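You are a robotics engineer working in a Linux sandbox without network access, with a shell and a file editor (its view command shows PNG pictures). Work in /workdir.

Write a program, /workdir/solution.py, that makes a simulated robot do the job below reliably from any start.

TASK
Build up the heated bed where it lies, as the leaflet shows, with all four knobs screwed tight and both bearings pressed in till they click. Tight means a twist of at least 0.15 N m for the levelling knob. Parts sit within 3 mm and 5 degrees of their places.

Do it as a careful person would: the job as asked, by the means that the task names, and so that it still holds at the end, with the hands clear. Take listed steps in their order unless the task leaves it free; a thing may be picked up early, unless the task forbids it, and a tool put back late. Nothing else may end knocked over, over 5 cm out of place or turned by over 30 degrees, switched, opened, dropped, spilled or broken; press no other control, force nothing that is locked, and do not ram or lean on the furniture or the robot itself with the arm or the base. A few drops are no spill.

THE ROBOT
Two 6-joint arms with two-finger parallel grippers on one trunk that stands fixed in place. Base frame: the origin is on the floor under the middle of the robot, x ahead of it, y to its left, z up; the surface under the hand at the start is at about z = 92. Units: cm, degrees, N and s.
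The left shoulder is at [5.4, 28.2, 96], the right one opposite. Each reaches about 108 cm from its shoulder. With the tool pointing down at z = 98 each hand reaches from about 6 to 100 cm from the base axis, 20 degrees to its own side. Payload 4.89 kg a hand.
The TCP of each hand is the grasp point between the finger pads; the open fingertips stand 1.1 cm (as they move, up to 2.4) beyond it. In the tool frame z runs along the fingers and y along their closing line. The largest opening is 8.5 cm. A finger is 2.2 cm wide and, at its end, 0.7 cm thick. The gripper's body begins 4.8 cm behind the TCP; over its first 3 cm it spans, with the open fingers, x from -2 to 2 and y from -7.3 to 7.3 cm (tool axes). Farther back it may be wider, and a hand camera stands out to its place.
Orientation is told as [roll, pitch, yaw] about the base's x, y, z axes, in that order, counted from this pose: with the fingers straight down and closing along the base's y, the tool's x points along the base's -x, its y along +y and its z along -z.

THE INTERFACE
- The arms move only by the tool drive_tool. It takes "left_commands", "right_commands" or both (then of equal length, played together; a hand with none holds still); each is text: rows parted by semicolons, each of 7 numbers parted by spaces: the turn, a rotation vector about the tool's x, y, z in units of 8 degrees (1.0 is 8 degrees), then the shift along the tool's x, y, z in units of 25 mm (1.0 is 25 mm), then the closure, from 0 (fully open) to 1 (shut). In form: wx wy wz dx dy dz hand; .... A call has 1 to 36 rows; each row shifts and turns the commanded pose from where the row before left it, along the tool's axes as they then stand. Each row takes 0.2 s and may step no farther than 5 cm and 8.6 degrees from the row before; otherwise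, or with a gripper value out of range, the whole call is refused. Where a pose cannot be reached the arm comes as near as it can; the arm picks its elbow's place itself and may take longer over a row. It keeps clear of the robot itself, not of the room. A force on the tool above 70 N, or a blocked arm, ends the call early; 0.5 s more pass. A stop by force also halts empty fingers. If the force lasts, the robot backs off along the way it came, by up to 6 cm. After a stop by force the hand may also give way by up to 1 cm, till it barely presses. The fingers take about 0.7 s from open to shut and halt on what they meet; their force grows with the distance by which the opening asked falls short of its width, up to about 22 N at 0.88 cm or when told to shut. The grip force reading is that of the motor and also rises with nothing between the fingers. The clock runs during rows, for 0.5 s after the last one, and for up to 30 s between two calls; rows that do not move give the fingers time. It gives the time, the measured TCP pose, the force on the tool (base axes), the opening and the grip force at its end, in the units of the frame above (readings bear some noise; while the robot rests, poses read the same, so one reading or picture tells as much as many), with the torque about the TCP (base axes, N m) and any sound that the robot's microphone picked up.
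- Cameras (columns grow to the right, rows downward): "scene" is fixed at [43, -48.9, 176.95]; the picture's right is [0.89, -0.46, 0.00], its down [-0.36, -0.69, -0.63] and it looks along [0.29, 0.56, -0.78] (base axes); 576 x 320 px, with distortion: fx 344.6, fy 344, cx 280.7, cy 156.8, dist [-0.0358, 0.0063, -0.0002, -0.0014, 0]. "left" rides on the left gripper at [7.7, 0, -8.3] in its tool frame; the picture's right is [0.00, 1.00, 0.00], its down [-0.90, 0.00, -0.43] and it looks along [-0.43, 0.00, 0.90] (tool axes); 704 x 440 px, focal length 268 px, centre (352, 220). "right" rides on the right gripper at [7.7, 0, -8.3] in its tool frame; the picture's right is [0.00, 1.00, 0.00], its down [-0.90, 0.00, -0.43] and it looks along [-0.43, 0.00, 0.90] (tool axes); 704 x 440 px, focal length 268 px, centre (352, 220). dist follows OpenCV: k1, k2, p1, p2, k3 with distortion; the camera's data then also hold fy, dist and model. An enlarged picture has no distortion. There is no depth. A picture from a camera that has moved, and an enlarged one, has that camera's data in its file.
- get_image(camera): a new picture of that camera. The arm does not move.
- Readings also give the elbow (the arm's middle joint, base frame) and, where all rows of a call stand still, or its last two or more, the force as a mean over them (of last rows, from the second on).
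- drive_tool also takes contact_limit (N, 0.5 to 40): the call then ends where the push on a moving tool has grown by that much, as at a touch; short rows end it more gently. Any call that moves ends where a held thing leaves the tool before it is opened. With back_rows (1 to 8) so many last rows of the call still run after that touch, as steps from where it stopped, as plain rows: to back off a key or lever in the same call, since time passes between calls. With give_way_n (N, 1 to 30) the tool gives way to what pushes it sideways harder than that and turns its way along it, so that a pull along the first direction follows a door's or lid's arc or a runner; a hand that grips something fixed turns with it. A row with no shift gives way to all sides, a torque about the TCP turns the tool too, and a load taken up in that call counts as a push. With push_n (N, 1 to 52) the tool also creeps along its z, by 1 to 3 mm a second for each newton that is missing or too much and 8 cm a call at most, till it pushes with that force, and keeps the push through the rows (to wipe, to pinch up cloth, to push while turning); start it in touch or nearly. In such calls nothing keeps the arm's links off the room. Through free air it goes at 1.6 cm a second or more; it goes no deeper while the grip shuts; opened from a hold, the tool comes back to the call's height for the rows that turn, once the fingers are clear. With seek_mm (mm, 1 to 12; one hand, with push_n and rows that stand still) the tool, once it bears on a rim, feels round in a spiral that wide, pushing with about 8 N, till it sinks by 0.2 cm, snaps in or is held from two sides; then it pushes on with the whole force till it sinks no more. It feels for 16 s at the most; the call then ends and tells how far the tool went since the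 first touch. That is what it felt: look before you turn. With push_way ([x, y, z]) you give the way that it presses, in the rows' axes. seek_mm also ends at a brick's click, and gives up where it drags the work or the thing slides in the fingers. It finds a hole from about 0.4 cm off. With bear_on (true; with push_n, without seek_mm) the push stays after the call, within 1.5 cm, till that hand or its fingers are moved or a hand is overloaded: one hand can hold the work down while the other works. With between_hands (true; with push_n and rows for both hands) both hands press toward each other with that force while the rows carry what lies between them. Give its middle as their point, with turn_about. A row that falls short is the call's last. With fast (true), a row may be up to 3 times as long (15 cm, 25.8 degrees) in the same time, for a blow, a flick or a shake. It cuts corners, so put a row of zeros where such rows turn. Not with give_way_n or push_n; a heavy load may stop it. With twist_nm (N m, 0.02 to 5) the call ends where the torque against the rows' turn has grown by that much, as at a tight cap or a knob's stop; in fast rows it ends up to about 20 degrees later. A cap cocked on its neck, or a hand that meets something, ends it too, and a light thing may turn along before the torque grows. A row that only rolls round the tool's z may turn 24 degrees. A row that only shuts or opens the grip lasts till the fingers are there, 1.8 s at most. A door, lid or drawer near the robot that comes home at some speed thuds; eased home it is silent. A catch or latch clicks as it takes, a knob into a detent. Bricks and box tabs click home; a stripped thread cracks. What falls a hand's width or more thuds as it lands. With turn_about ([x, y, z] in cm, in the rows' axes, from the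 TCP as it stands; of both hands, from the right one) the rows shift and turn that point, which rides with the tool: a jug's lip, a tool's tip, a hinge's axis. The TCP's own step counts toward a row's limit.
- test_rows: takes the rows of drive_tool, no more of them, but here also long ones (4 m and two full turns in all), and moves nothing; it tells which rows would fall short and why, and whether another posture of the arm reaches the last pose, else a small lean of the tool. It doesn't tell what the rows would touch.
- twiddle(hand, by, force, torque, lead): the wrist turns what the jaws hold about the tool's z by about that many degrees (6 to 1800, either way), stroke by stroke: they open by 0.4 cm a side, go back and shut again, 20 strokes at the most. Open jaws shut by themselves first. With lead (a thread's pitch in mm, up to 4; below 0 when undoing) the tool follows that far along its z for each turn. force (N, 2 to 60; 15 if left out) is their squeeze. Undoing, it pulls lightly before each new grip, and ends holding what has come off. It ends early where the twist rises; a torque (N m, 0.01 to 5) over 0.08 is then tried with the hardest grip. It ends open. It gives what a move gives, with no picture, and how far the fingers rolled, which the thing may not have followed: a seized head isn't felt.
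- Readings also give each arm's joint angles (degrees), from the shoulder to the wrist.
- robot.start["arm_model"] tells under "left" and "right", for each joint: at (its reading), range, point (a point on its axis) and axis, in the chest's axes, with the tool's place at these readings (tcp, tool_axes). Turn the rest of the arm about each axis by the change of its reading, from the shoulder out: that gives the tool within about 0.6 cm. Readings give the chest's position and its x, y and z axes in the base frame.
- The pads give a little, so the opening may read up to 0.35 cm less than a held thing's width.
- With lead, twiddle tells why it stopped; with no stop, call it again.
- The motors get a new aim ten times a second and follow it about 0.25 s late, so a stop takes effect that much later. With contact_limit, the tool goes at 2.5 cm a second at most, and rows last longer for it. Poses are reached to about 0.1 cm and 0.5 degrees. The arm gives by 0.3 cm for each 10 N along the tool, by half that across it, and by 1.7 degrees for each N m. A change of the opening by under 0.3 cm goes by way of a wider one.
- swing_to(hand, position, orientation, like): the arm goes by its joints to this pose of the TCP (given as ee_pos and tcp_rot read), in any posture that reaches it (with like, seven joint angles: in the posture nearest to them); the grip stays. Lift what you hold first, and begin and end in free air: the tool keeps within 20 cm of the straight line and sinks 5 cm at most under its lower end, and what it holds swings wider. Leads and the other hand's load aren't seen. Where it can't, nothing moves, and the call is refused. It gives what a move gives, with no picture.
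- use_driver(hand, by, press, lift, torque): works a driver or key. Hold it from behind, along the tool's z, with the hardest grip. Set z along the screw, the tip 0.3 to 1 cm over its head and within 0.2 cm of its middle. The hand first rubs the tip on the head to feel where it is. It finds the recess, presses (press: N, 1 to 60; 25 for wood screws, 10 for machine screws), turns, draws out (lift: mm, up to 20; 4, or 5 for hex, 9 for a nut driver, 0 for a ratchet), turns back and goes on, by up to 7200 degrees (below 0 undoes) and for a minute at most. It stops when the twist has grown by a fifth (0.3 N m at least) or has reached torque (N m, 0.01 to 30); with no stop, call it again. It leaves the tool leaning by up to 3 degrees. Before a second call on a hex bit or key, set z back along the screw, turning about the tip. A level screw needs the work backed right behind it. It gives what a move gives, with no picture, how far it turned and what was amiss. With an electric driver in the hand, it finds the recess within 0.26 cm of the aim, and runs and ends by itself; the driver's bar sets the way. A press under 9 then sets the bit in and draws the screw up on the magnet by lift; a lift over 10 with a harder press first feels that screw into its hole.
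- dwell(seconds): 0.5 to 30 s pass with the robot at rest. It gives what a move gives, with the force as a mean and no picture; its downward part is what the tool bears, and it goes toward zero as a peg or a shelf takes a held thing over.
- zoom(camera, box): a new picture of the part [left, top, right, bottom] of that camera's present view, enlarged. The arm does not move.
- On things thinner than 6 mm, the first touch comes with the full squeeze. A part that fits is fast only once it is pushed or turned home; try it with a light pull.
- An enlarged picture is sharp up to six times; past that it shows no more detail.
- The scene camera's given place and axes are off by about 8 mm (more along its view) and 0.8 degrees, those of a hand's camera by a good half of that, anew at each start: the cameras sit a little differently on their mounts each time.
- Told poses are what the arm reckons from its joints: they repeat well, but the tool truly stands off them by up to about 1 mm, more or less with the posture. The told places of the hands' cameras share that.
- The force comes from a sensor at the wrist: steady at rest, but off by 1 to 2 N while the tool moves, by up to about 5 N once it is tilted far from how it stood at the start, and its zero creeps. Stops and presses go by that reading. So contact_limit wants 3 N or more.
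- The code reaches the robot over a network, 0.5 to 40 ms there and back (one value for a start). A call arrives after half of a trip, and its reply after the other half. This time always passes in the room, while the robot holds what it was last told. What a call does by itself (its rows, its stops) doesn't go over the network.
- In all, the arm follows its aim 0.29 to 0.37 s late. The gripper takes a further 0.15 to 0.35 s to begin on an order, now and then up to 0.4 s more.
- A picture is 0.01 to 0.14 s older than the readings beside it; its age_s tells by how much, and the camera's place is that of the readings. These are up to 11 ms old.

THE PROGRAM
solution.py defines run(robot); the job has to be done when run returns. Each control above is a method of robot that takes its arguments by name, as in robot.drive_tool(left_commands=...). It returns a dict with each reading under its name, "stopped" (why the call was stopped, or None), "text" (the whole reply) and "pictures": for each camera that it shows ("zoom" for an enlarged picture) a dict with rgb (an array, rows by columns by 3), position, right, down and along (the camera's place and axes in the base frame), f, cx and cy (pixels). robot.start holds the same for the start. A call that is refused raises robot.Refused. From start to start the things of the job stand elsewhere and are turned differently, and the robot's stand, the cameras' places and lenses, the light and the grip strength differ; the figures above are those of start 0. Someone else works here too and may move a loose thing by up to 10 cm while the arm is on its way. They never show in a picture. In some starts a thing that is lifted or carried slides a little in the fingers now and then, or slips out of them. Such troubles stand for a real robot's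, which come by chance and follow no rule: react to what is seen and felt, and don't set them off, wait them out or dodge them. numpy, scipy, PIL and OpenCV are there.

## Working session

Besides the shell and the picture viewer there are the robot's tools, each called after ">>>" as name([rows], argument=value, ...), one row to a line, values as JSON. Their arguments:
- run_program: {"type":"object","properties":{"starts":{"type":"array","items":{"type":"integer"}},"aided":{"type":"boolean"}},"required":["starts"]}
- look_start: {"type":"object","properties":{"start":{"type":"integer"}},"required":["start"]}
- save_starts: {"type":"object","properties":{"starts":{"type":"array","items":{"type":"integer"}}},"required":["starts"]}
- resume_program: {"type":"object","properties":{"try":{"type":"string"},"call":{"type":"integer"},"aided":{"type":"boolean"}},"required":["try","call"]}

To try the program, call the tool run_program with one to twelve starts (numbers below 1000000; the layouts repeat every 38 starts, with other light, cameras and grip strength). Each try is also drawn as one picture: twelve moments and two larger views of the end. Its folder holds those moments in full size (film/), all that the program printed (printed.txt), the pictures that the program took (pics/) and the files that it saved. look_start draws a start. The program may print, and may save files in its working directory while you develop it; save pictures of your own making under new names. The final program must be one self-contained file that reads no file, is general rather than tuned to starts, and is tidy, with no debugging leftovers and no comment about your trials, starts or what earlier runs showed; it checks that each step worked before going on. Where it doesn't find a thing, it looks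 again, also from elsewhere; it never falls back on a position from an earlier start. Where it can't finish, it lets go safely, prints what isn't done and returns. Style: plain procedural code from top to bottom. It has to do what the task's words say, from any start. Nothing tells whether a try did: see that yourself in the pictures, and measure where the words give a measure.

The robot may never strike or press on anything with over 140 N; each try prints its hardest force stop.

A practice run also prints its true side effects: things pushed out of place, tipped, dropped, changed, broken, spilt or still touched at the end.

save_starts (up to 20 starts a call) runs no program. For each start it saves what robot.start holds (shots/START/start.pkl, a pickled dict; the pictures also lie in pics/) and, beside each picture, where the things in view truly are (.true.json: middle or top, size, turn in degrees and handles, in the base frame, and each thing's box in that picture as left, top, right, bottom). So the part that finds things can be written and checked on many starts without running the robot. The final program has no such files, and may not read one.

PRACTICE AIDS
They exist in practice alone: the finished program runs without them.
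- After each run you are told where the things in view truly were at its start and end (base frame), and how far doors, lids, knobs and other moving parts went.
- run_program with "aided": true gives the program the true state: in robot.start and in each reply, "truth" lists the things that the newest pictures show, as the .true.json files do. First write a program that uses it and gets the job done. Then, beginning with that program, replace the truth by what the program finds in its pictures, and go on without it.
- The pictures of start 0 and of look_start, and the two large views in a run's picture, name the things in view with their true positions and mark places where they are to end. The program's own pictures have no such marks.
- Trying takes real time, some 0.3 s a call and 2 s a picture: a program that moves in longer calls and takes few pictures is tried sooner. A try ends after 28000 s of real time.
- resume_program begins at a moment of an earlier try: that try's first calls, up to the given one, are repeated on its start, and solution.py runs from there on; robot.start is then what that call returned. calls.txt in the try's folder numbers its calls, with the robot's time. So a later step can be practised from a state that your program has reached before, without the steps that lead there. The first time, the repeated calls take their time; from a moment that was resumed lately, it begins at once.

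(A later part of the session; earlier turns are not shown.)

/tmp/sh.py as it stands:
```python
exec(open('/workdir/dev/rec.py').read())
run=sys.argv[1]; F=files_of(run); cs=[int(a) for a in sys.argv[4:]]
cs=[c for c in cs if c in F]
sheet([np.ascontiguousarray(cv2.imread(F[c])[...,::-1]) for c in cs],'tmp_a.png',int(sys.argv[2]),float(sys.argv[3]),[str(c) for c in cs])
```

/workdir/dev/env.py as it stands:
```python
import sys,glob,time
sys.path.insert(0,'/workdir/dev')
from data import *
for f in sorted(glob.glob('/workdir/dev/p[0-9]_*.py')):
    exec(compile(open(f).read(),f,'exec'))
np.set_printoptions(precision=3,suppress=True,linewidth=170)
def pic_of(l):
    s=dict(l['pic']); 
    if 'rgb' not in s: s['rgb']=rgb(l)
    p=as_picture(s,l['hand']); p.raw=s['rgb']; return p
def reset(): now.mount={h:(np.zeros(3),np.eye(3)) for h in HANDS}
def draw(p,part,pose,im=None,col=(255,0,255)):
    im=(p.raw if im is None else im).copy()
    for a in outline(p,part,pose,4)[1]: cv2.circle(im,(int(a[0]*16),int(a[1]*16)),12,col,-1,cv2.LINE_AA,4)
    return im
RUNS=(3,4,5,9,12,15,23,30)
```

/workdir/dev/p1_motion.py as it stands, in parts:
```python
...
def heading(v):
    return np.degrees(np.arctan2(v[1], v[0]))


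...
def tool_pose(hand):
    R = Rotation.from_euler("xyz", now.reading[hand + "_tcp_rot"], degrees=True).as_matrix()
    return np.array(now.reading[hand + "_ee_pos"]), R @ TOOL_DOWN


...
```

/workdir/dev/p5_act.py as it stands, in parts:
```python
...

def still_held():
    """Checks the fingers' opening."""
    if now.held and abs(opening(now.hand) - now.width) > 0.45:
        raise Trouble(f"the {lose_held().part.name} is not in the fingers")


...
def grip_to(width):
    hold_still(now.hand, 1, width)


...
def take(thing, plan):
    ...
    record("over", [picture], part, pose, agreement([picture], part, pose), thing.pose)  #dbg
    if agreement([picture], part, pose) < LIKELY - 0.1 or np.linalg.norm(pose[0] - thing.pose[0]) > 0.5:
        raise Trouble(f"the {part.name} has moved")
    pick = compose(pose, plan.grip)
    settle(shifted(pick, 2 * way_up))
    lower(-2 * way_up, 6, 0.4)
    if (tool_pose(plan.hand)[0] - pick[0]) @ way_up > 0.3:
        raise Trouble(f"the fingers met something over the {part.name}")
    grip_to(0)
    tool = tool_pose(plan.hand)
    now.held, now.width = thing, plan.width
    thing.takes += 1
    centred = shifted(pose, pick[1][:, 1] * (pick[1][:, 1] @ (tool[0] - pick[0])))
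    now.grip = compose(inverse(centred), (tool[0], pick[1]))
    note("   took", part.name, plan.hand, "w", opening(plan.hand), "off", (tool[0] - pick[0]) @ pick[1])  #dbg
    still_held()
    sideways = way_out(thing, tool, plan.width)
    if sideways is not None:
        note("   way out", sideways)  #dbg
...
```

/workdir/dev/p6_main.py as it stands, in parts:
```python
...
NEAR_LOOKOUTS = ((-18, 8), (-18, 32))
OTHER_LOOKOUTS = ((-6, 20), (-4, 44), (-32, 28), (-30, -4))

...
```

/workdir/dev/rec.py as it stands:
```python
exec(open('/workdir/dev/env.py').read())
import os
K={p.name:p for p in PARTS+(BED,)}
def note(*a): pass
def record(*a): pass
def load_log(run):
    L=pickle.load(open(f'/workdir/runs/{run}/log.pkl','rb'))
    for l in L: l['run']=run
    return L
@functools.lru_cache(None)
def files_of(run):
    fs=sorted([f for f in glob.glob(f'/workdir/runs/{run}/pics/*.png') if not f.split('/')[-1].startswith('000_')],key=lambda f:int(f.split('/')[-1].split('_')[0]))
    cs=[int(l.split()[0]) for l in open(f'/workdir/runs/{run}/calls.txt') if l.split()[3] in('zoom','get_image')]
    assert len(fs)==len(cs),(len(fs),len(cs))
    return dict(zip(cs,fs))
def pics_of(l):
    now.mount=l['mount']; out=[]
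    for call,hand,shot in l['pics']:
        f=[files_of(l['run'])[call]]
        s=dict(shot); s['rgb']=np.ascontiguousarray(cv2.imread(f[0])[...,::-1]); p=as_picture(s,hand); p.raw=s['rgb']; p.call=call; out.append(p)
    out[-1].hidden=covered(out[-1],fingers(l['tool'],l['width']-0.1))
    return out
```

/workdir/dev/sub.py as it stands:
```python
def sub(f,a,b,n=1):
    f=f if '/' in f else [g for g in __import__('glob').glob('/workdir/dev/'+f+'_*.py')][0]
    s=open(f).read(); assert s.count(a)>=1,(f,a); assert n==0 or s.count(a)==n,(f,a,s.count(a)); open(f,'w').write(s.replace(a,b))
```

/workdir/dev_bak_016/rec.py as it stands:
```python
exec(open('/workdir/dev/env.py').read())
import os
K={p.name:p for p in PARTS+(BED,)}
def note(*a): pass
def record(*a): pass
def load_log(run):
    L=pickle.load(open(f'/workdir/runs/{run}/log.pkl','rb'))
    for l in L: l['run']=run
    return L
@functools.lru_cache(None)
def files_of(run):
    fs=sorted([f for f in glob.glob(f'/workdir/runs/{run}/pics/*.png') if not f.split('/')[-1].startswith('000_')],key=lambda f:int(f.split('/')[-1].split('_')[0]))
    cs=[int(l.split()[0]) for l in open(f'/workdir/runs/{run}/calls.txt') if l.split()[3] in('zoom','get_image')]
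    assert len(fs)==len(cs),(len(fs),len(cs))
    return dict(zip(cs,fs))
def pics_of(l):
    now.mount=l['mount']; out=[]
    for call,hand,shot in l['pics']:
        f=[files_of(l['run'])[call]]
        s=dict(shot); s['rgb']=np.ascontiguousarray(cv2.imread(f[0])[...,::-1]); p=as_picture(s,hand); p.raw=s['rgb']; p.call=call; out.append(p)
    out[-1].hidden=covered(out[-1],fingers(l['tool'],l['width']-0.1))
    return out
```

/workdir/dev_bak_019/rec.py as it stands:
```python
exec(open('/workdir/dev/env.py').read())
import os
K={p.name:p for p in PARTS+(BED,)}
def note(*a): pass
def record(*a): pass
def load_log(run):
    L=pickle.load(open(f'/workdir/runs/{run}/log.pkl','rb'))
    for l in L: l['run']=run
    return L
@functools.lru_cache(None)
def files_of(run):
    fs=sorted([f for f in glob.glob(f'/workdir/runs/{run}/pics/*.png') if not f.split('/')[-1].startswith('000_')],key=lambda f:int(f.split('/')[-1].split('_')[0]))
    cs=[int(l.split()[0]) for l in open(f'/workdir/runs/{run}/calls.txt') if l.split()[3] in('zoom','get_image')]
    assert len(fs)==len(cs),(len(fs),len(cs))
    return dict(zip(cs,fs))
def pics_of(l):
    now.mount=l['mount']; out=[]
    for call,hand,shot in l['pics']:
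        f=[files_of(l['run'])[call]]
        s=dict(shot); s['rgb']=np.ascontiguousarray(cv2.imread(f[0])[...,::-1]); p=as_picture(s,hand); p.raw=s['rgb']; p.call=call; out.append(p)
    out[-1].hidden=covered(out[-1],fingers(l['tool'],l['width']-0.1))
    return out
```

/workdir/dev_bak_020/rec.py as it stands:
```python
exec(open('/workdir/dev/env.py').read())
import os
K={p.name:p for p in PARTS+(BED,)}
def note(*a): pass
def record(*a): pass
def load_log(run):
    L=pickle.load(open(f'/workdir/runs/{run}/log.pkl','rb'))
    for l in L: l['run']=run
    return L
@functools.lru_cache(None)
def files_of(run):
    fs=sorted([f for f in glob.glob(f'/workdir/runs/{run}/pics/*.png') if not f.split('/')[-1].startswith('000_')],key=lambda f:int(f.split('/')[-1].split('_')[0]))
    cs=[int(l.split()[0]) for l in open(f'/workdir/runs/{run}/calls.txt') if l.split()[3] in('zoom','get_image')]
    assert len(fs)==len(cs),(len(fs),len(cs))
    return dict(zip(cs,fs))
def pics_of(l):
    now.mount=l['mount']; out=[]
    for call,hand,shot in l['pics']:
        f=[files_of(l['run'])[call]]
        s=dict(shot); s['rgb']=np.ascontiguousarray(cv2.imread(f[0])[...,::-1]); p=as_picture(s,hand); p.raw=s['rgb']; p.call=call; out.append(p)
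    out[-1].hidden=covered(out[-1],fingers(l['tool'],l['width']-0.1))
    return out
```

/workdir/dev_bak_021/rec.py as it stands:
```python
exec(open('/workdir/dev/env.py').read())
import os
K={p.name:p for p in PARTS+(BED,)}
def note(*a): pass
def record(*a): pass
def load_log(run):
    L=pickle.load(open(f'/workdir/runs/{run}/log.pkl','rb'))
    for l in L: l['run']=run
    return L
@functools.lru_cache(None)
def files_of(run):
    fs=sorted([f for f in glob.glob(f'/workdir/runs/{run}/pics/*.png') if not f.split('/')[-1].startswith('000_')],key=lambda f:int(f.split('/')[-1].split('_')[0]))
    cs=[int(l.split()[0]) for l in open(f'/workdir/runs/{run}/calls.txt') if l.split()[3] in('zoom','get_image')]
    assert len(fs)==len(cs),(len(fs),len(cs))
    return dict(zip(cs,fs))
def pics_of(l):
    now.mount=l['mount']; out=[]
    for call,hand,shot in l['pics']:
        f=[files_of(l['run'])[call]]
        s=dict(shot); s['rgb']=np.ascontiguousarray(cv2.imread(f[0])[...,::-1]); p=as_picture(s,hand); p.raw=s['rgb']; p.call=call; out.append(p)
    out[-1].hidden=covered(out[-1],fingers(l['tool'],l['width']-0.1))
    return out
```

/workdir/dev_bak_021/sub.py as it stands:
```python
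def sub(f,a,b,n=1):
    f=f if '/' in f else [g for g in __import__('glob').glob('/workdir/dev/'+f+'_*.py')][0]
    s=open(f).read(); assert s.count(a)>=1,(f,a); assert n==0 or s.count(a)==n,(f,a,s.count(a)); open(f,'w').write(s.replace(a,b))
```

```bash
cd /workdir; cat > /tmp/q1.py <<'E'
exec(open('/workdir/dev/rec.py').read())
L=load_log('022_start252')
for l in L:
    if l['part']=='cable bracket':
        print(l['tag'],[p[0] for p in l['pics']],l['pose'][0].round(2),round(heading(l['pose'][1][:,0]),1),'tool',l['tool'][0].round(2),round(heading(l['tool'][1][:,1]),1),l['width'])
E
python /tmp/q1.py; python /tmp/sh.py 022_start252 2 0.8 61 63 69 71 73 75; ls runs/022_start252/film; grep -h "stop: " runs/0{19,20,21,22}*/log.txt 2>/dev/null | grep -c "70 N"; grep -l "70 N" runs/0*/log.txt
```

```text
identify [39] [84.99 47.13 92.4 ] -176.5 tool [ 56.27   2.14 121.96] 90.3 8.52
examine [55, 57] [85.38 47.48 92.04] -176.6 tool [ 80.52  44.39 105.19] 128.6 8.52
examine [59, 61] [85.37 47.48 92.03] -176.6 tool [ 80.88  44.64 104.74] 128.8 8.52
over [63] [85.39 47.5  92.  ] -176.8 tool [84.2  47.44 98.97] -176.5 5.32
examine [69, 71] [90.64 47.52 92.01] -175.5 tool [ 80.89  44.67 104.74] 129.1 8.52
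examine [69, 71, 73] [90.65 47.51 92.02] -175.6 tool [ 82.84  46.98 105.47] 93.8 8.52
over [75] [90.65 47.49 92.  ] -175.7 tool [89.51 47.44 99.  ] -175.7 5.32
held [81] [79.75 15.65 97.37] -0.2 tool [80.9  15.6  99.76] -0.1 3.88
seated [90] [79.81 15.66 93.22] 0.4 tool [ 81.14  15.66 100.1 ] 0.7 4.84
00_0s.png
01_38s.png
02_83s.png
03_136s.png
04_202s.png
05_291s.png
06_453s.png
07_629s.png
08_832s.png
09_975s.png
10_1144s.png
11_1302s.png
1
runs/016_start19/log.txt
runs/022_start252/log.txt
```

View /workdir/tmp_a.png

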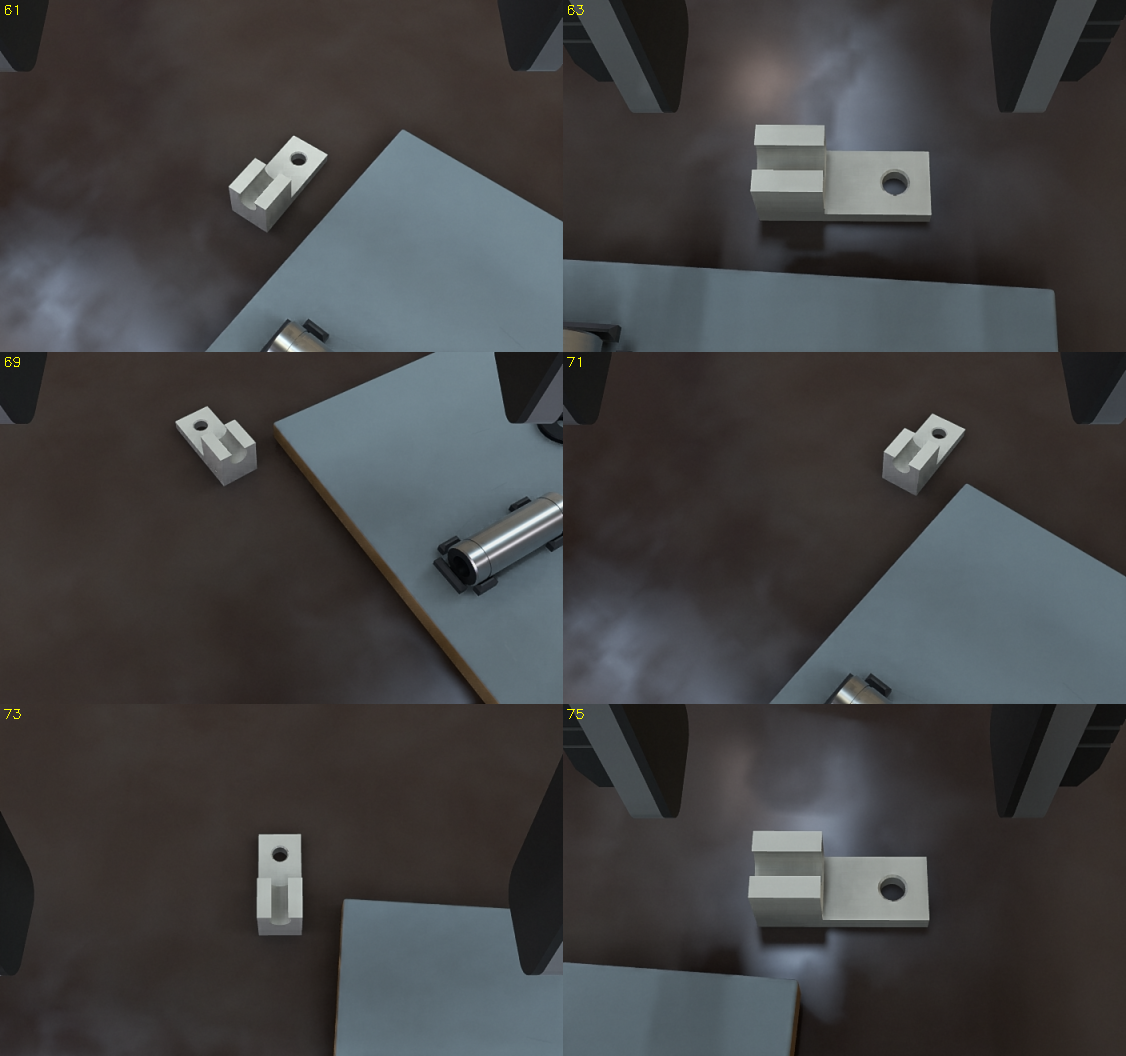

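```bash
cd /workdir; cat dev/p3_vision.py
```

```text
# ---------------------------------------------------------------- pictures

LIKELY, SURE = 0.5, 0.7  # agreements of a fitted outline with the pictures
FINE = (0.18, 0.15, 0.12, 0.1, 0.1)  # how far (cm) edges are sought, round by round, from a close guess
TINT = 3 * np.eye(3) - 2 / 3  # makes a change of hue count more than one of brightness


def as_picture(shot, hand):
    """A picture ready for use. hidden marks pixels to leave out; roof tells under what height each sees nothing."""
    axes = np.stack([shot["right"], shot["down"], shot["along"]], axis=1)
    smooth = cv2.GaussianBlur(shot["rgb"].astype(np.float32) / 255, (0, 0), 0.7)
    return Record(hand=hand, told=(np.array(shot["position"]), axes), f=shot["f"],
                  centre=np.array([shot["cx"], shot["cy"]]) - 0.5, rgb=smooth,
                  hsv=cv2.cvtColor(smooth, cv2.COLOR_RGB2HSV), masks={},
                  hidden=np.zeros(smooth.shape[:2], np.uint8), roof=np.zeros(smooth.shape[:2], np.float32))


def camera(picture):
    return compose(picture.told, now.mount[picture.hand])


def project(picture, points):
    seen = placed(inverse(camera(picture)), points)
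    return seen[..., :2] / np.maximum(seen[..., 2:], 0.5) * picture.f + picture.centre


def rays(picture, pixels):
    flat = (pixels - picture.centre) / picture.f
    return unit(np.concatenate([flat, np.ones_like(flat[..., :1])], axis=-1) @ camera(picture)[1].T)


def pixels_per_cm(picture, point):
    return picture.f / max(placed(inverse(camera(picture)), point)[2], 0.5)


def colour_mask(picture, colour):
    """For each pixel, from 0 to 1, how well it has this colour."""
    if colour not in picture.masks:
        hue, saturation, value = np.moveaxis(picture.hsv, 2, 0)
        picture.masks[colour] = (np.clip((colour[1] - abs(wrap(hue - colour[0]))) / 6 + 0.5, 0, 1)
                                 * np.clip((saturation - colour[2]) / 0.14 + 0.5, 0, 1)
                                 * np.clip(value * saturation / 0.04 - 1, 0, 1))
    return picture.masks[colour]


def solids(part, pose):
    return [placed(pose, piece) for piece in part.pieces + part.plain]


def covered(picture, pieces):
    """The pixels that these convex pieces cover."""
    mask = np.zeros(picture.rgb.shape[:2], np.uint8)
    for corners in pieces:
        pixels = np.round(project(picture, corners.reshape(-1, 3))).astype(np.int32)
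        cv2.fillConvexPoly(mask, cv2.convexHull(pixels), 1)
    return mask


def disc(cm):
    """A round window of this width at 5 pixels a cm."""
    return cv2.getStructuringElement(cv2.MORPH_ELLIPSE, (int(5 * cm) | 1,) * 2)


def mask_of(picture, things):
    """The pixels that these things cover, with a little to spare."""
    pieces = [piece for thing in things for piece in solids(thing.part, thing.pose)]
    return cv2.dilate(covered(picture, pieces), disc(picture.f / 220))


def sample(image, pixels):
    grid = pixels.astype(np.float32)
    return cv2.remap(image, grid[..., 0], grid[..., 1], cv2.INTER_LINEAR, borderMode=cv2.BORDER_REPLICATE)


# ---------------------------------------------------------------- fitting shapes to edges

def trace(picture, corners, spacing):
    """Points along a closed convex line in space, with their pixels and outward normals."""
    pixels = project(picture, corners)
    sides = np.roll(pixels, -1, axis=0) - pixels
    lengths = np.linalg.norm(sides, axis=1) + 1e-9
    ends = np.cumsum(lengths)
    count = int(np.clip(ends[-1] / spacing, 8, 600))
    along = (np.arange(count) + 0.5) / count * ends[-1]
    k = np.searchsorted(ends, along)
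    points = np.roll(corners, -1, axis=0)[k]
    points += (corners[k] - points) * ((ends[k] - along) / lengths[k])[:, None]
    normals = sides[k, ::-1] * [1, -1] / lengths[k, None]
    at = project(picture, points)
    return points, at, normals * np.sign(np.sum(normals * (at - pixels.mean(0))))


def outline(picture, part, pose, spacing=6):
    """The part's outline and hole rims, as far as they show: points, pixels, normals, which of them
    lie on a rim, and the count to judge them by, which is more than theirs where most are hidden."""
    filled = np.zeros_like(picture.hidden)
    lines = []
    for piece in part.pieces:
        corners = placed(pose, piece)
        pixels = project(picture, corners).astype(np.float32)
        hull = cv2.convexHull(pixels, returnPoints=False)[:, 0]
        cv2.fillConvexPoly(filled, np.round(pixels[hull]).astype(np.int32), 1)
        lines.append(trace(picture, corners[hull], spacing))
    points, at, normals = (np.vstack(column) for column in zip(*lines))
    free = sample(filled, (at + 2.5 * normals)[None])[0] == 0
    lines = [(points[free], at[free], normals[free])]
    for middle, way, radius in part.holes:
        if unit(camera(picture)[0] - placed(pose, middle)) @ pose[1] @ way > 0.3:
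            rim = middle + ring(radius, 0) @ turn(lean_vector(way), 1).T
            points, at, normals = trace(picture, placed(pose, rim), spacing * 0.7)
            lines.append((points, at, -normals))
    points, at, normals = (np.vstack(column) for column in zip(*lines))
    on_rim = np.arange(len(at)) >= free.sum()
    in_frame = np.all((at > 4) & (at + 5 < filled.shape[::-1]), axis=1)
    beside = (at + 2.5 * normals)[None]
    shown = in_frame & (sample(picture.hidden, beside)[0] == 0) & (sample(picture.roof, beside)[0] < points[:, 2])
    expected = 0.55 * (in_frame.sum() if part is BED else len(at))
    return points[shown], at[shown], normals[shown], on_rim[shown], max(shown.sum(), expected, 15)


def edge_gaps(picture, part, pose, reach):
    """Seeks the edge across each outline point. Gives the points, the edges' planes as seen from
    the camera, how far out the edges lie (cm) and their weights, which add up to 1 if all are clear."""
    points, at, normals, on_rim, count = outline(picture, part, pose)
    if len(at) == 0:
        return points, points, np.zeros(0), np.zeros(0)
    scale = pixels_per_cm(picture, placed(pose, part.middle))
    span = max(reach * scale, 2.5)
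    steps = np.arange(-int(span) - 5, int(span) + 6.0)
    across = at[:, None] + steps[:, None] * normals[:, None]
    slope = gaussian_filter1d(np.sqrt(sample(picture.rgb, across)), 1.0, axis=1, order=1)
    slope = 1.5 * (slope - gaussian_filter1d(slope, 2.5, axis=1))
    strength = np.linalg.norm(slope @ TINT, axis=2)
    if part.colour:
        fall = -gaussian_filter1d(sample(colour_mask(picture, part.colour), across), 2.0, axis=1, order=1)
        strength *= np.clip(fall / 0.1, 0, 1)
    strength[on_rim] = np.maximum(-slope[on_rim].sum(axis=2), 0) * 0.6
    best = np.argmax(np.sqrt(strength) * (1 - 0.5 * (steps / span) ** 2) * (abs(steps) <= span), axis=1)
    best = np.clip(best, 1, len(steps) - 2)
    before, peak, after = (strength[np.arange(len(at)), best + k] for k in (-1, 0, 1))
    offset = steps[best] + np.clip(0.5 * (before - after) / np.minimum(before - 2 * peak + after, -1e-6), -1, 1)
    edge = at + offset[:, None] * normals
    planes = unit(np.cross(rays(picture, edge), rays(picture, edge + normals[:, ::-1] * [1, -1])))
    planes *= np.sign(np.sum(planes * rays(picture, edge + normals), axis=1))[:, None]
    gaps = np.sum(planes * (camera(picture)[0] - points), axis=1)
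    return points, planes, gaps, np.clip(peak / 0.015 - 0.4, 0, 1) / count


def trust(part, gaps, clear, reach):
    """Weights for edge gaps: strays count little, and one picture as much as some 20 clean points."""
    spread = max(part.rough, reach / 3)
    return 20 * clear / (spread ** 2 + gaps ** 2)


def agreement(pictures, part, pose):
    """The share of the part's outline that lies on a clear edge."""
    shares = []
    for picture in pictures:
        _, _, gaps, clear = edge_gaps(picture, part, pose, 0.2)
        shares.append(np.sum(clear * np.exp(-(gaps / (0.03 + part.rough)) ** 2 / 2)))
    return float(np.mean(shares))


def paleness(picture, part, pose):
    """From 0 to 1, how well the inside of the outline suits a pale part: colourless, unprinted, bright, shaded."""
    step = 0.25 * pixels_per_cm(picture, placed(pose, part.middle))
    inside = cv2.erode(covered(picture, solids(part, pose)), disc(step / 5)) > picture.hidden
    inside &= picture.roof < placed(pose, part.middle)[2]
    if inside.sum() < 20:
        return 0
    grey = np.sqrt(picture.rgb.mean(axis=2))
    top = np.percentile(grey[inside], 80)
    ends = project(picture, placed(pose, np.outer((0, 1), np.eye(3)[np.argmax(np.ptp(part.points, axis=0))])))
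    at = np.argwhere(inside)[None, ::12, ::-1]
    before, here, after = (sample(grey, at + k * step * unit(ends[1] - ends[0])) for k in (-1, 0, 1))
    printed = np.mean(np.minimum(before, after) - here > 0.2 * top)
    coloured, dark = np.mean(picture.hsv[..., 1][inside] > 0.3), np.mean(grey[inside] < 0.6 * top)
    brightness, contrast = top / np.percentile(grey, 70), np.std(grey[inside]) / top
    least_bright, least_contrast, most_dark, most_coloured = part.shine
    return np.prod(np.clip([2 - coloured / most_coloured, 2 - printed / 0.035, 2 - dark / most_dark,
                            1 + 5 * (brightness - least_bright), contrast / least_contrast], 0, 1))


def likeness(pictures, part, pose):
    """The outline's agreement with the pictures, lessened where a pale part's inside looks wrong."""
    inside = np.mean([paleness(picture, part, pose) for picture in pictures]) if part.shine else 1
    return float(agreement(pictures, part, pose) * inside)


def fit(pictures, part, pose, give=(1, 1, 1, 30, 30, 30), axes=np.eye(3), reaches=(0.5, 0.3, 0.2, 0.12, 0.1, 0.1)):
    """Draws the pose onto the edges; give tells how far it may shift (cm) and turn (degrees) on the axes."""
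    stiffness = 1 / np.r_[give[:3], np.radians(give[3:])] ** 2
    moved = np.zeros(6)
    for reach in reaches:
        middle = placed(pose, part.middle)
        normal, right = np.diag(stiffness), -stiffness * moved
        for picture in pictures:
            points, planes, gaps, clear = edge_gaps(picture, part, pose, reach)
            rows = np.c_[planes @ axes, np.cross(points - middle, planes) @ axes]
            weighted = rows.T * trust(part, gaps, clear, reach)
            normal, right = normal + weighted @ rows, right + weighted @ gaps
        step = np.linalg.solve(normal, right)
        moved += step
        R = turn(axes @ step[3:], np.degrees(1)) @ pose[1]
        pose = middle + axes @ step[:3] - R @ part.middle, R
    return pose


def nudged(pose, axes):
    """The pose and its neighbours along these axes, as first guesses that get past highlights and shadows."""
    return [pose] + [shifted(pose, step * axis) for axis in axes for step in (-0.5, -0.25, 0.25, 0.5)]


def best_fit(pictures, part, guesses, judge=agreement, **options):
    """Fits from each guess; the best pose and its score."""
    poses = [fit(pictures, part, guess, **options) for guess in guesses]
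    scores = [judge(pictures, part, pose) for pose in poses]
    return poses[int(np.argmax(scores))], max(scores)


def fit_mount(pictures, bed, height_give):
    """Finds how one hand's camera really sits, and the bed, from several views of the bed."""
    hand = pictures[0].hand
    stiffness = 1 / np.r_[[0.7] * 3, [0.015] * 3, 5, 5, height_give, 0.001, 0.001, 0.2] ** 2
    moved = np.zeros(12)
    for reach in (1.2, 0.8, 0.5, 0.3, 0.2, 0.12, 0.1, 0.1):
        normal, right = np.diag(stiffness), -stiffness * moved
        for picture in pictures:
            origin, axes = camera(picture)
            points, planes, gaps, clear = edge_gaps(picture, BED, bed, reach)
            rows = np.c_[-planes @ axes, np.cross(planes, points - origin) @ axes,
                         planes, np.cross(points - bed[0], planes)]
            weighted = rows.T * trust(BED, gaps, clear, reach) * 5
            normal, right = normal + weighted @ rows, right + weighted @ gaps
        step = np.linalg.solve(normal, right)
        moved += step
        now.mount[hand] = compose(now.mount[hand], (step[:3], turn(step[3:6], np.degrees(1))))
        bed = bed[0] + step[6:9], turn(UP, np.degrees(step[11])) @ bed[1]
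    return bed


# ---------------------------------------------------------------- telling how a part lies

def attitudes(part):
    """The ways in which the part may lie, roughly."""
    def tipped(axis, leans, step, span=360):
        return [turn(UP, yaw) @ turn(axis, by) for by in leans for yaw in range(0, span, step)]

    if part is BRACKET:
        return tipped(AHEAD, (0, 90, -90), 15) + tipped(LEFT, (22, -22, 90, 152), 15)
    if part is PLATE:
        return tipped(UP, (0,), 10, 180) + tipped(AHEAD, (15,), 15) + tipped(LEFT, (15,), 15)
    if part is BEARING:
        return tipped(UP, (0,), 10, 180) + tipped(AHEAD, (30,), 15) + tipped(AHEAD, (90,), 360)
    if part is KNOB:
        return tipped(AHEAD, (0, 180), 360) + tipped(AHEAD, (30, 90), 45)
    return [np.eye(3)] + tipped(AHEAD, (90,), 30, 180)


def plainest(part, pose):
    """The same pose, with the part's symmetry used up so that it is as near upright as can be."""
    R = pose[1]
    if part is BEARING:
        across = unit(np.cross(R[:, 1], UP if abs(R[2, 1]) < 0.9 else AHEAD))
        R = np.stack([across, R[:, 1], np.cross(across, R[:, 1])], axis=1)
    elif part is KNOB or part in SPACERS:
        up = R[:, 2] if part is KNOB or R[2, 2] >= 0 else -R[:, 2]
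        R = turn(UP, heading(up)) @ turn(LEFT, np.linalg.norm(lean_vector(up)))
    return placed(pose, part.middle) - R @ part.middle, R


def edge_maps(picture, part, shrink, margin):
    """For twelve outward directions, small pictures of where such an edge lies near."""
    image = colour_mask(picture, part.colour) if part.colour else np.sqrt(picture.rgb) @ TINT.astype(np.float32)
    small = cv2.resize(image, None, fx=1 / shrink, fy=1 / shrink, interpolation=cv2.INTER_AREA)
    gx, gy = (np.atleast_3d(cv2.Sobel(small, cv2.CV_32F, *order)) / 8 for order in ((1, 0), (0, 1)))
    size = np.sqrt(np.sum(gx ** 2 + gy ** 2, axis=2)) + 1e-6
    maps = []
    for angle in np.radians(np.arange(12) * 30):
        slope = gx * np.cos(angle) + gy * np.sin(angle)
        along = np.maximum(-slope[..., 0], 0) if part.colour else np.linalg.norm(slope, axis=2)
        strength = (along / size) ** 8 * size / (size + (0.1 if part.colour else 0.04))
        near = cv2.GaussianBlur(cv2.dilate(strength.astype(np.float32), np.ones((2, 2))), (0, 0), 1.0)
        maps.append(np.pad(near, margin))
    return np.lib.stride_tricks.sliding_window_view(np.array(maps), (2 * margin + 1,) * 2, axis=(1, 2))


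def crossing(lines, near):
    """The point nearest to the lines (origin, direction), held loosely at a rough place."""
    normal, right = 0.02 * np.eye(3), 0.02 * near
    for origin, way in lines:
        across = np.eye(3) - np.outer(way, way)
        normal, right = normal + across, right + across @ origin
    return np.linalg.solve(normal, right)


def right_way_round(pictures, pose):
    """A knob's pose, turned over where the face in best view belies it: the hub's side shows brass."""
    wheel = placed(pose, 0.9 * UP)
    facing, picture = max(((unit(camera(picture)[0] - wheel) @ pose[1][:, 2], picture) for picture in pictures),
                          key=lambda entry: abs(entry[0]))
    around_hole = project(picture, placed(pose, ring(0.5, 0.9 + 0.6 * np.sign(facing))))
    brass = sample(colour_mask(picture, BRASS), around_hole[None]).mean()
    if abs(facing) < 0.4 or (brass > 0.25) == (facing < 0):
        return pose
    return fit(pictures, KNOB, compose(pose, (1.8 * UP, turn(AHEAD, 180))), reaches=FINE)


def find_pose(pictures, part, near, hunches=()):
    """How the part lies within 2 or 3 cm of this point: the pose and its agreement with the pictures."""
    margin = 16 if part.colour else 24
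    shrinks = [max(pixels_per_cm(picture, near) / 8, 1) for picture in pictures]
    maps = [edge_maps(picture, part, shrink, margin) for picture, shrink in zip(pictures, shrinks)]
    guesses = []
    for R in attitudes(part):
        score, lines = 0, []
        for picture, shrink, windows in zip(pictures, shrinks, maps):
            _, at, normals, _, count = outline(picture, part, (near - R @ part.middle, R), 2 * shrink)
            u, v = np.minimum(at / shrink, np.array(windows.shape[2:0:-1]) - 1).astype(int).T
            total = windows[np.round(heading(normals.T) / 30).astype(int) % 12, v, u].sum(axis=0) / count
            shift = np.array(np.unravel_index(total.argmax(), total.shape))[::-1] - margin
            score += total.max()
            lines.append((camera(picture)[0], rays(picture, project(picture, near) + shift * shrink)))
        guesses.append((score, (crossing(lines, near) - R @ part.middle, R)))
    ranked, count = [pose for _, pose in sorted(guesses, key=lambda guess: -guess[0])], 8 if part.colour else 14
    guesses = ranked[:count] + [pose for pose in ranked[count:] if lean(pose) < 1][:count - 4] + list(hunches)
    pose, score = best_fit(pictures, part, guesses, likeness, reaches=(0.35, 0.3, 0.2, 0.2, 0.12, 0.1, 0.1))
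    for _ in range(3):
        before = score
        pose, score = best_fit(pictures, part, nudged(pose, np.eye(3)), likeness, reaches=FINE)
        if score < before + 0.03:
            break
    return plainest(part, right_way_round(pictures, pose) if part is KNOB else pose), score


def best_match(pictures, parts, near, hunches=()):
    """Which of these parts lies near this point: its pose, its agreement with the pictures and the part."""
    return max(((*find_pose(pictures, part, near, hunches), part) for part in parts), key=lambda entry: entry[1])


# ---------------------------------------------------------------- spotting things in a wide picture

NEARBY, FARTHEST = 13, 24  # how far off the board parts are laid out, and how far off they are sought


def from_above(picture, z):
    """The table as this picture shows it, seen from above at 5 pixels a cm, and each pixel's place."""
    x, y = np.meshgrid(np.arange(35, 108, 0.2), np.arange(-80, 80, 0.2))
    places = np.dstack([x, y, np.full_like(x, z)])
    pixels = project(picture, places)
    shown = np.all((pixels >= 0) & (pixels < picture.rgb.shape[1::-1]), axis=2)
    shown &= np.linalg.norm(places - camera(picture)[0], axis=2) < 68
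    return pixels, places, shown


def find_bed(picture):
    """The rough pose of a red square of the bed's size, or None."""
    pixels, places, shown = from_above(picture, TABLE_Z + BOARD_THICK + BED_THICK)
    _, saturation, value = np.moveaxis(picture.hsv, 2, 0)
    redness = sample(colour_mask(picture, BED.colour) * saturation * value, pixels) * shown
    red = (redness > 0.5 * np.sort(redness, axis=None)[-2000]).astype(np.uint8)
    for contour in cv2.findContours(cv2.morphologyEx(red, cv2.MORPH_CLOSE, disc(2)), cv2.RETR_EXTERNAL,
                                    cv2.CHAIN_APPROX_SIMPLE)[0]:
        (u, v), size, angle = cv2.minAreaRect(contour)
        if 5 * 14 < min(size) and max(size) < 5 * 18.5 and cv2.contourArea(contour) > 0.6 * size[0] * size[1]:
            return places[int(v), int(u)], turn(UP, (angle + 45) % 90 - 45)
    return None


def terminals_shine(picture, bed):
    """How white the picture is where a bed at this pose has its terminals."""
    tops = np.array([[terminal.mean(axis=0) + (0, dy, 0.2) for terminal in TERMINALS] for dy in (-0.25, 0.25)])
    return sample(picture.rgb, project(picture, placed(bed, tops)))[..., 1].mean()


def on_leaflet(y, up, back=0):
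    """Places on the leaflet, which leans back from just behind the board; up counts from the bed."""
    return placed(now.bed, np.stack(np.broadcast_arrays(LEAFLET_X + back + LEAFLET_SLOPE * up, y, up), axis=-1))


def leaflet_edge(picture):
    """How far the leaflet's paper reaches to the side of this picture's hand."""
    y, up = np.meshgrid(np.arange(0, 30, 0.25) * SIDE[picture.hand], np.arange(2, 9, 0.25))
    white = np.percentile(sample(picture.rgb, project(picture, on_leaflet(y, up))).min(axis=2), 75, axis=0)
    return y[0][white > 0.7 * white.max()][-1]


def off_board(places):
    """How far beside or behind the board these places lie."""
    x, y, _ = np.moveaxis(placed(inverse(now.bed), places), -1, 0)
    return np.maximum(x - BOARD_HALF[0], abs(y) - BOARD_HALF[1])


def known_things(but=None):
    return [thing for thing in now.things if thing.score > SURE and thing is not but]


def lookalikes(part, but=None):
    """The known things that could be taken for this part."""
    return [thing for thing in known_things(but) if thing.part.colour == part.colour]


def allow_for_others(picture, part, but=None):
    """Marks in the picture what could be taken for this part, and where fitted things may hang over it."""
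    picture.hidden |= mask_of(picture, lookalikes(part, but))
    for piece in (piece for thing in now.things if thing.fitted for piece in solids(thing.part, thing.pose)):
        picture.roof = np.maximum(picture.roof, covered(picture, [piece]) * np.float32(piece[:, 2].min() - 0.1))
    return picture


def peaks(weight, places, least, apart):
    """The places of the highest weights, highest first and this far apart."""
    found = []
    while weight.max() > least and len(found) < 10:
        found.append(places[np.unravel_index(weight.argmax(), weight.shape)])
        weight = weight * (np.linalg.norm(places - found[-1], axis=2) > apart)
    return found


def searchable(picture, part):
    """The view from above, less what is too far off, the leaflet and the known things that could mislead."""
    pixels, places, shown = from_above(picture, now.bed[0][2] + 0.3)
    edges = np.array([[now.leaflet["left"]], [now.leaflet["right"]]])
    fixed = [on_leaflet(edges, np.array([-0.8 if part.shine else 1.8, 28]))]
    others = lookalikes(part)
    if part.shine:
        fixed += [placed(now.bed, piece) for piece in BED_FITTINGS]
        others += [thing for thing in known_things() if not thing.fitted]
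    hidden = picture.hidden | mask_of(picture, others) | cv2.dilate(covered(picture, fixed), disc(1))
    return pixels, places, shown & (sample(hidden, pixels) == 0) & (off_board(places) < FARTHEST)


def spots(picture, part):
    """Places that may hold this part: by its colour or, for the pale ones, by a small, sharp, bright patch."""
    pixels, places, shown = searchable(picture, part)
    if part.colour:
        weight = cv2.GaussianBlur(sample(colour_mask(picture, part.colour), pixels) * shown, (0, 0), 3)
        return peaks(weight, places, 0.42, 8 if part is PLATE else 2.2 * np.ptp(part.points[:, 0]) ** 0.5)
    bright = np.sqrt(sample(picture.rgb, pixels).min(axis=2))
    pale = shown & (sample(picture.hsv, pixels)[..., 1] < 0.35) & (bright > 0.8 * np.percentile(bright[shown], 85))
    patch = np.clip(cv2.morphologyEx(bright, cv2.MORPH_TOPHAT, disc(4)) - 0.03, 0, 0.12) * pale
    gx, gy = (cv2.Sobel(bright, cv2.CV_32F, *order) / 8 * shown for order in ((1, 0), (0, 1)))
    xx, yy, xy = (cv2.GaussianBlur(g, (0, 0), 6) for g in (gx * gx, gy * gy, gx * gy))
    weight = np.maximum(xx * yy - xy * xy, 0) ** 0.25 * np.clip(cv2.GaussianBlur(patch, (0, 0), 3) / 0.02, 0, 1)
    strip = cv2.morphologyEx(cv2.morphologyEx(weight, cv2.MORPH_CLOSE, disc(2)), cv2.MORPH_OPEN, np.ones((45, 1)))
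    weight -= 0.7 * np.minimum(strip, weight)
    at_corner = np.all(abs(abs(placed(inverse(now.bed), places)[..., :2]) - BOARD_HALF) < 2.5, axis=2)
    weight[at_corner] *= 0.4
    if now.dropped_at is not None:
        weight *= 1 + 4 / (1 + (np.linalg.norm(places - now.dropped_at, axis=2) / 15) ** 4)
    return peaks(cv2.GaussianBlur(weight, (0, 0), 2), places, 0.003, 3.5)
```

```bash
cd /workdir; cat runs/022_start251/printed.txt; grep -n "INJECTED" runs/022_start251/log.txt; tail -40 runs/022_start251/log.txt | cut -c1-200; grep -n -A14 "INJECTED drop linear" runs/022_start252/log.txt | head -120 | cut -c1-200
```

```text
drop short sp [ 15. -11.  -0.]
Setback: the short spacer is not in the fingers.
Setback: the linear bearing is not in the fingers.
drop linear b [-9. -2.  1.]
Setback: the linear bearing is not in the fingers.
Setback: no loose linear bearing was found.
Setback: no loose linear bearing was found.
Setback: no loose linear bearing was found.
Setback: no loose linear bearing was found.
Setback: no loose linear bearing was found.
Setback: no loose linear bearing was found.
Setback: no loose linear bearing was found.
Stopped: no loose linear bearing was found. Not fitted: linear bearing.
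sim 2092 real 3913 calls 1615
39:   198 c111 INJECTED drop short spacer bed xy [ 14.96 -11.    -0.12]
163:   725 c419 INJECTED drop linear bearing bed xy [-8.69 -2.03  0.71]
  1960 c1539    identify linear b 0.38 true [-12.95  -2.37  -3.96] 47 at [59.45  2.53 92.14] lean 1.45
  1960 c1540    identify linear b 0.34 true [-13.55   0.5   -3.22] 47 at [58.85  5.4  92.88] lean 2.85
  1960 c1541    identify linear b 0.23 true [-10.59   1.47  -3.3 ] 47 at [61.81  6.37 92.8 ] lean 4.10
  1960 c1542    identify linear b 0.16 true [-0.29  4.78 -0.65] 47 at [72.11  9.68 95.45] lean 7.48
  1960 c1543    identify linear b 0.35 true [ 5.47 -5.76 -1.98] 47 at [77.87 -0.86 94.12] lean 6.47
  1960 c1544    identify linear b 0.41 true [-6.29 -9.01 -4.61] 47 at [66.11 -4.11 91.49] lean 50.08
  1960 c1545    identify linear b 0.29 true [-5.6  -7.23 -1.87] 47 at [66.8  -2.33 94.23] lean 4.30
  1960 c1546    identify linear b 0.28 true [ 4.95 -5.23 -0.27] 47 at [77.35 -0.33 95.83] lean 11.85
  1960 c1547    identify linear b 0.34 true [-15.78   2.44  -0.95] 47 at [56.62  7.34 95.15] lean 2.72
  1960 c1548    identify linear b 0.43 true [-15.25  -2.68  -1.66] 47 at [57.15  2.22 94.44] lean 35.69
  1960 c1549    identify linear b 0.33 true [-15.33  -1.22  -1.17] 47 at [57.07  3.68 94.93] lean 4.04
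  1960 c1550    identify linear b 0.28 true [-13.56  -1.59  -3.24] 47 at [58.84  3.31 92.86] lean 4.94
  1960 c1551    identify linear b 0.00 true [-8.62  5.98 -4.52] 47 at [63.78 10.88 91.58] lean 2.65
  1976 c1555    identify linear b 0.61 true [-11.12   2.99   0.7 ] 47 at [61.28  7.89 96.8 ] lean 28.60
  1976 c1556    identify linear b 0.55 true [-17.78   0.71  -1.9 ] 47 at [54.62  5.61 94.2 ] lean 9.91
  1976 c1557    identify linear b 0.53 true [-16.98  -2.99  -6.27] 47 at [55.42  1.91 89.83] lean 4.98
  1976 c1558    identify linear b 0.66 true [-10.17  -4.07  -3.17] 47 at [62.23  0.83 92.93] lean 6.82
  1976 c1559    identify linear b 0.67 true [-10.16  -4.03  -3.22] 47 at [62.24  0.87 92.88] lean 12.94
  1976 c1560    identify linear b 0.49 true [-10.65  -5.27  -1.08] 47 at [61.75 -0.37 95.02] lean 43.50
  1976 c1561    identify linear b 0.51 true [-3.69 -8.51 -3.75] 47 at [68.71 -3.61 92.35] lean 9.48
  1976 c1562    identify linear b 0.45 true [ 0.82  8.46 -2.24] 47 at [73.22 13.36 93.86] lean 4.16
  1976 c1563    identify linear b 0.67 true [-17.18   7.25  -4.66] 47 at [55.22 12.15 91.44] lean 3.59
  1976 c1564    identify linear b 0.65 true [-17.27   6.94  -4.13] 47 at [55.13 11.84 91.97] lean 0.61
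  1976 c1565    identify linear b 0.35 true [-10.4   -5.78  -2.54] 47 at [62.   -0.88 93.56] lean 3.87
  1976 c1566    identify linear b 0.59 true [-11.02  -5.36   0.55] 47 at [61.38 -0.46 96.65] lean 8.16
  1976 c1567    identify linear b 0.01 true [-6.69  6.31 -4.3 ] 47 at [65.71 11.21 91.8 ] lean 31.64
  1989 c1570    identify linear b 0.73 true [-10.75  -8.43   0.76] 47 at [61.65 -3.53 96.86] lean 33.24
  1997 c1574    examine linear b 0.38 true [-11.34  -8.68   3.17] 47 at [61.06 -3.78 99.27] lean 40.35
  2002 c1576    examine linear b 0.29 true [-10.43  -5.21  -1.47] 47 at [61.97 -0.31 94.63] lean 0.61
  2002 c1576 survey lin[62  6]0.70 lin[55  1]0.70 lin[55  7]0.63 lin[62 11]0.70 lin[61  8]0.61 lin[62  1]0.66 lin[69 -4]0.51 lin[55 12]0.65 lin[61  0]0.59
  2015 c1581    examine linear b 0.26 true [-10.59   0.83  -1.57] 47 at [61.81  5.73 94.53] lean 26.01
  2023 c1585    examine linear b 0.18 true [-11.6    6.43  -0.47] 47 at [60.8  11.33 95.63] lean 14.56
  2032 c1589    examine linear b 0.28 true [-15.67  -2.31  -0.28] 47 at [56.73  2.59 95.82] lean 2.09
  2041 c1593    examine linear b 0.27 true [-10.29  -2.72  -2.63] 47 at [62.11  2.18 93.47] lean 0.49
  2049 c1597    examine linear b 0.24 true [-14.13   5.47  -3.97] 47 at [58.27 10.37 92.13] lean 6.94
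  2058 c1601    examine linear b 0.21 true [-15.35   3.83  -3.61] 47 at [57.05  8.73 92.49] lean 10.20
  2067 c1605    examine linear b 0.22 true [-11.14   3.77   0.68] 47 at [61.26  8.67 96.78] lean 27.83
  2076 c1609    examine linear b 0.32 true [-10.96  -2.51   1.14] 47 at [61.44  2.39 97.24] lean 23.16
  2085 c1613    examine linear b 0.28 true [-3.53 -8.8  -4.09] 47 at [68.87 -3.9  92.01] lean 6.32
  2085 c1613 trouble no loose linear bearing was found
148:   633 c372 INJECTED drop linear bearing bed xy [15.29 -2.22 -0.24]
149-   633 c372 trouble the linear bearing is not in the fingers
150-   641 c377    examine linear b 0.66 true [0.4  0.13 0.05] 11 at [89.9   7.83 92.85] lean 2.54
151-   646 c379    examine linear b 0.59 true [-0.36 -0.56  0.86] 11 at [89.14  7.14 93.66] lean 3.96
152-   650 c382    identify linear b 0.26 true [-7.46 -4.58  1.27] 11 at [82.04  3.12 94.07] lean 11.20
153-   650 c383    identify linear b 0.79 true [-3.35 -5.71  3.28] 11 at [86.15  1.99 96.08] lean 0.09
154-   659 c387    examine linear b 0.34 true [ 0.43 -8.32  3.01] 11 at [89.93 -0.62 95.81] lean 4.15
155-   659 c387 survey lin[79 41]1.00
156-   667 c391    examine linear b 0.80 true [ 0.07 -0.01 -0.13] 11 at [79.17 40.99 93.57] lean 0.46
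157-   667 c391 plan linear bearing direct left 0.03 tilt 0 0
158-   672 c393    over linear b 0.82 true [ 0.01 -0.04 -0.05] 11 d [-0.06 -0.02 -0.  ] [0.   0.   0.05]
159-   678 c398    took linear bearing left w 4.48 off [ 0.04  0.04 -0.05]
160-   684 c401    held linear b 0.92 true [ 0.01 -0.    0.01] 11 SHIFT [ 0.02  0.   -0.  ] d [ 0.01 -0.   -0.01] [ 0.01 -0.03 -0.04]
161-   684 c402    bed carriage 0.93 true [-0.02 -0.04  0.05] 0 d [-0.04  0.03  0.  ] [ 0.    0.   -0.03]
162-   687 c406    HEARD snap
--
381:  1295 c771 INJECTED drop linear bearing bed xy [ 2.97 -0.96  3.58]
382-  1295 c771 trouble the linear bearing is not in the fingers
```

```bash
cd /workdir; cp -r dev dev_bak_022; cat > /tmp/e1.py <<'E'
exec(open('dev/sub.py').read())
sub('p5', '''    grip_to(0)
    tool = tool_pose(plan.hand)
''', '''    grip_to(plan.width - 1.0)  # no farther yet, since empty fingers grow longer as they shut
    tool = tool_pose(plan.hand)
''')
sub('p5', '''    still_held()
    sideways = way_out''', '''    still_held()
    grip_to(0)
    sideways = way_out''')
sub('p3', 'np.arange(35, 108, 0.2)', 'np.arange(24, 108, 0.2)')
sub('p6', '(-32, 28), (-30, -4))', '(-38, 28), (-38, -4))')
E
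python /tmp/e1.py; grep -n "grip_to(0)\|plan.width - 1" dev/p5_act.py; cat dev/build.py; ls runs/022_start251/film; python - <<'E'
import cv2
im=cv2.imread('/workdir/runs/022_start251/film.png'); print(im.shape)
E
```

```text
386:    grip_to(plan.width - 1.0)  # no farther yet, since empty fingers grow longer as they shut
394:    grip_to(0)
import glob,sys
s=''.join(open(f).read() for f in sorted(glob.glob('/workdir/dev/p[0-9]_*.py')))
if 'final' in sys.argv:
    s=''.join(l for l in s.splitlines(True) if not l.rstrip().endswith('#dbg'))
else:
    s+=open('/workdir/dev/dbg.py').read()
    for f in sys.argv[1:]: s+=open(f).read()
compile(s,'solution.py','exec'); open('/workdir/solution.py','w').write(s); print(len(s.splitlines()),'lines')
00_0s.png
01_55s.png
02_130s.png
03_210s.png
04_326s.png
05_507s.png
06_773s.png
07_955s.png
08_1177s.png
09_1452s.png
10_1786s.png
11_2092s.png
(1000, 1280, 3)
```

```bash
cd /workdir; cat > /tmp/q2.py <<'E'
exec(open('/workdir/dev/rec.py').read())
import json
F=files_of('022_start251')
cs=[int(l.split()[0]) for l in open('/workdir/runs/022_start251/calls.txt') if l.split()[3]=='get_image']
print(cs)
E
python /tmp/q2.py
```

```text
[3, 6, 18, 29, 42, 378, 426, 438, 452, 468, 492, 506, 521, 533, 548, 584, 598, 611, 626, 651, 664, 678, 691, 714, 731, 746, 759, 774, 814, 828, 841, 855, 879, 892, 907, 920, 940, 953, 966, 979, 992, 1013, 1026, 1042, 1058, 1074, 1100, 1113, 1126, 1139, 1158, 1174, 1192, 1205, 1227, 1239, 1251, 1264, 1279, 1299, 1314, 1329, 1343, 1363, 1382, 1394, 1407, 1423, 1440, 1452, 1468, 1480, 1492, 1507, 1524, 1538, 1554, 1569]
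```

```bash
cd /workdir; python /tmp/sh.py 022_start251 2 0.8 1440 1452 1468 1480 1492 1507 1524 1538
```

```text
(no output)
```

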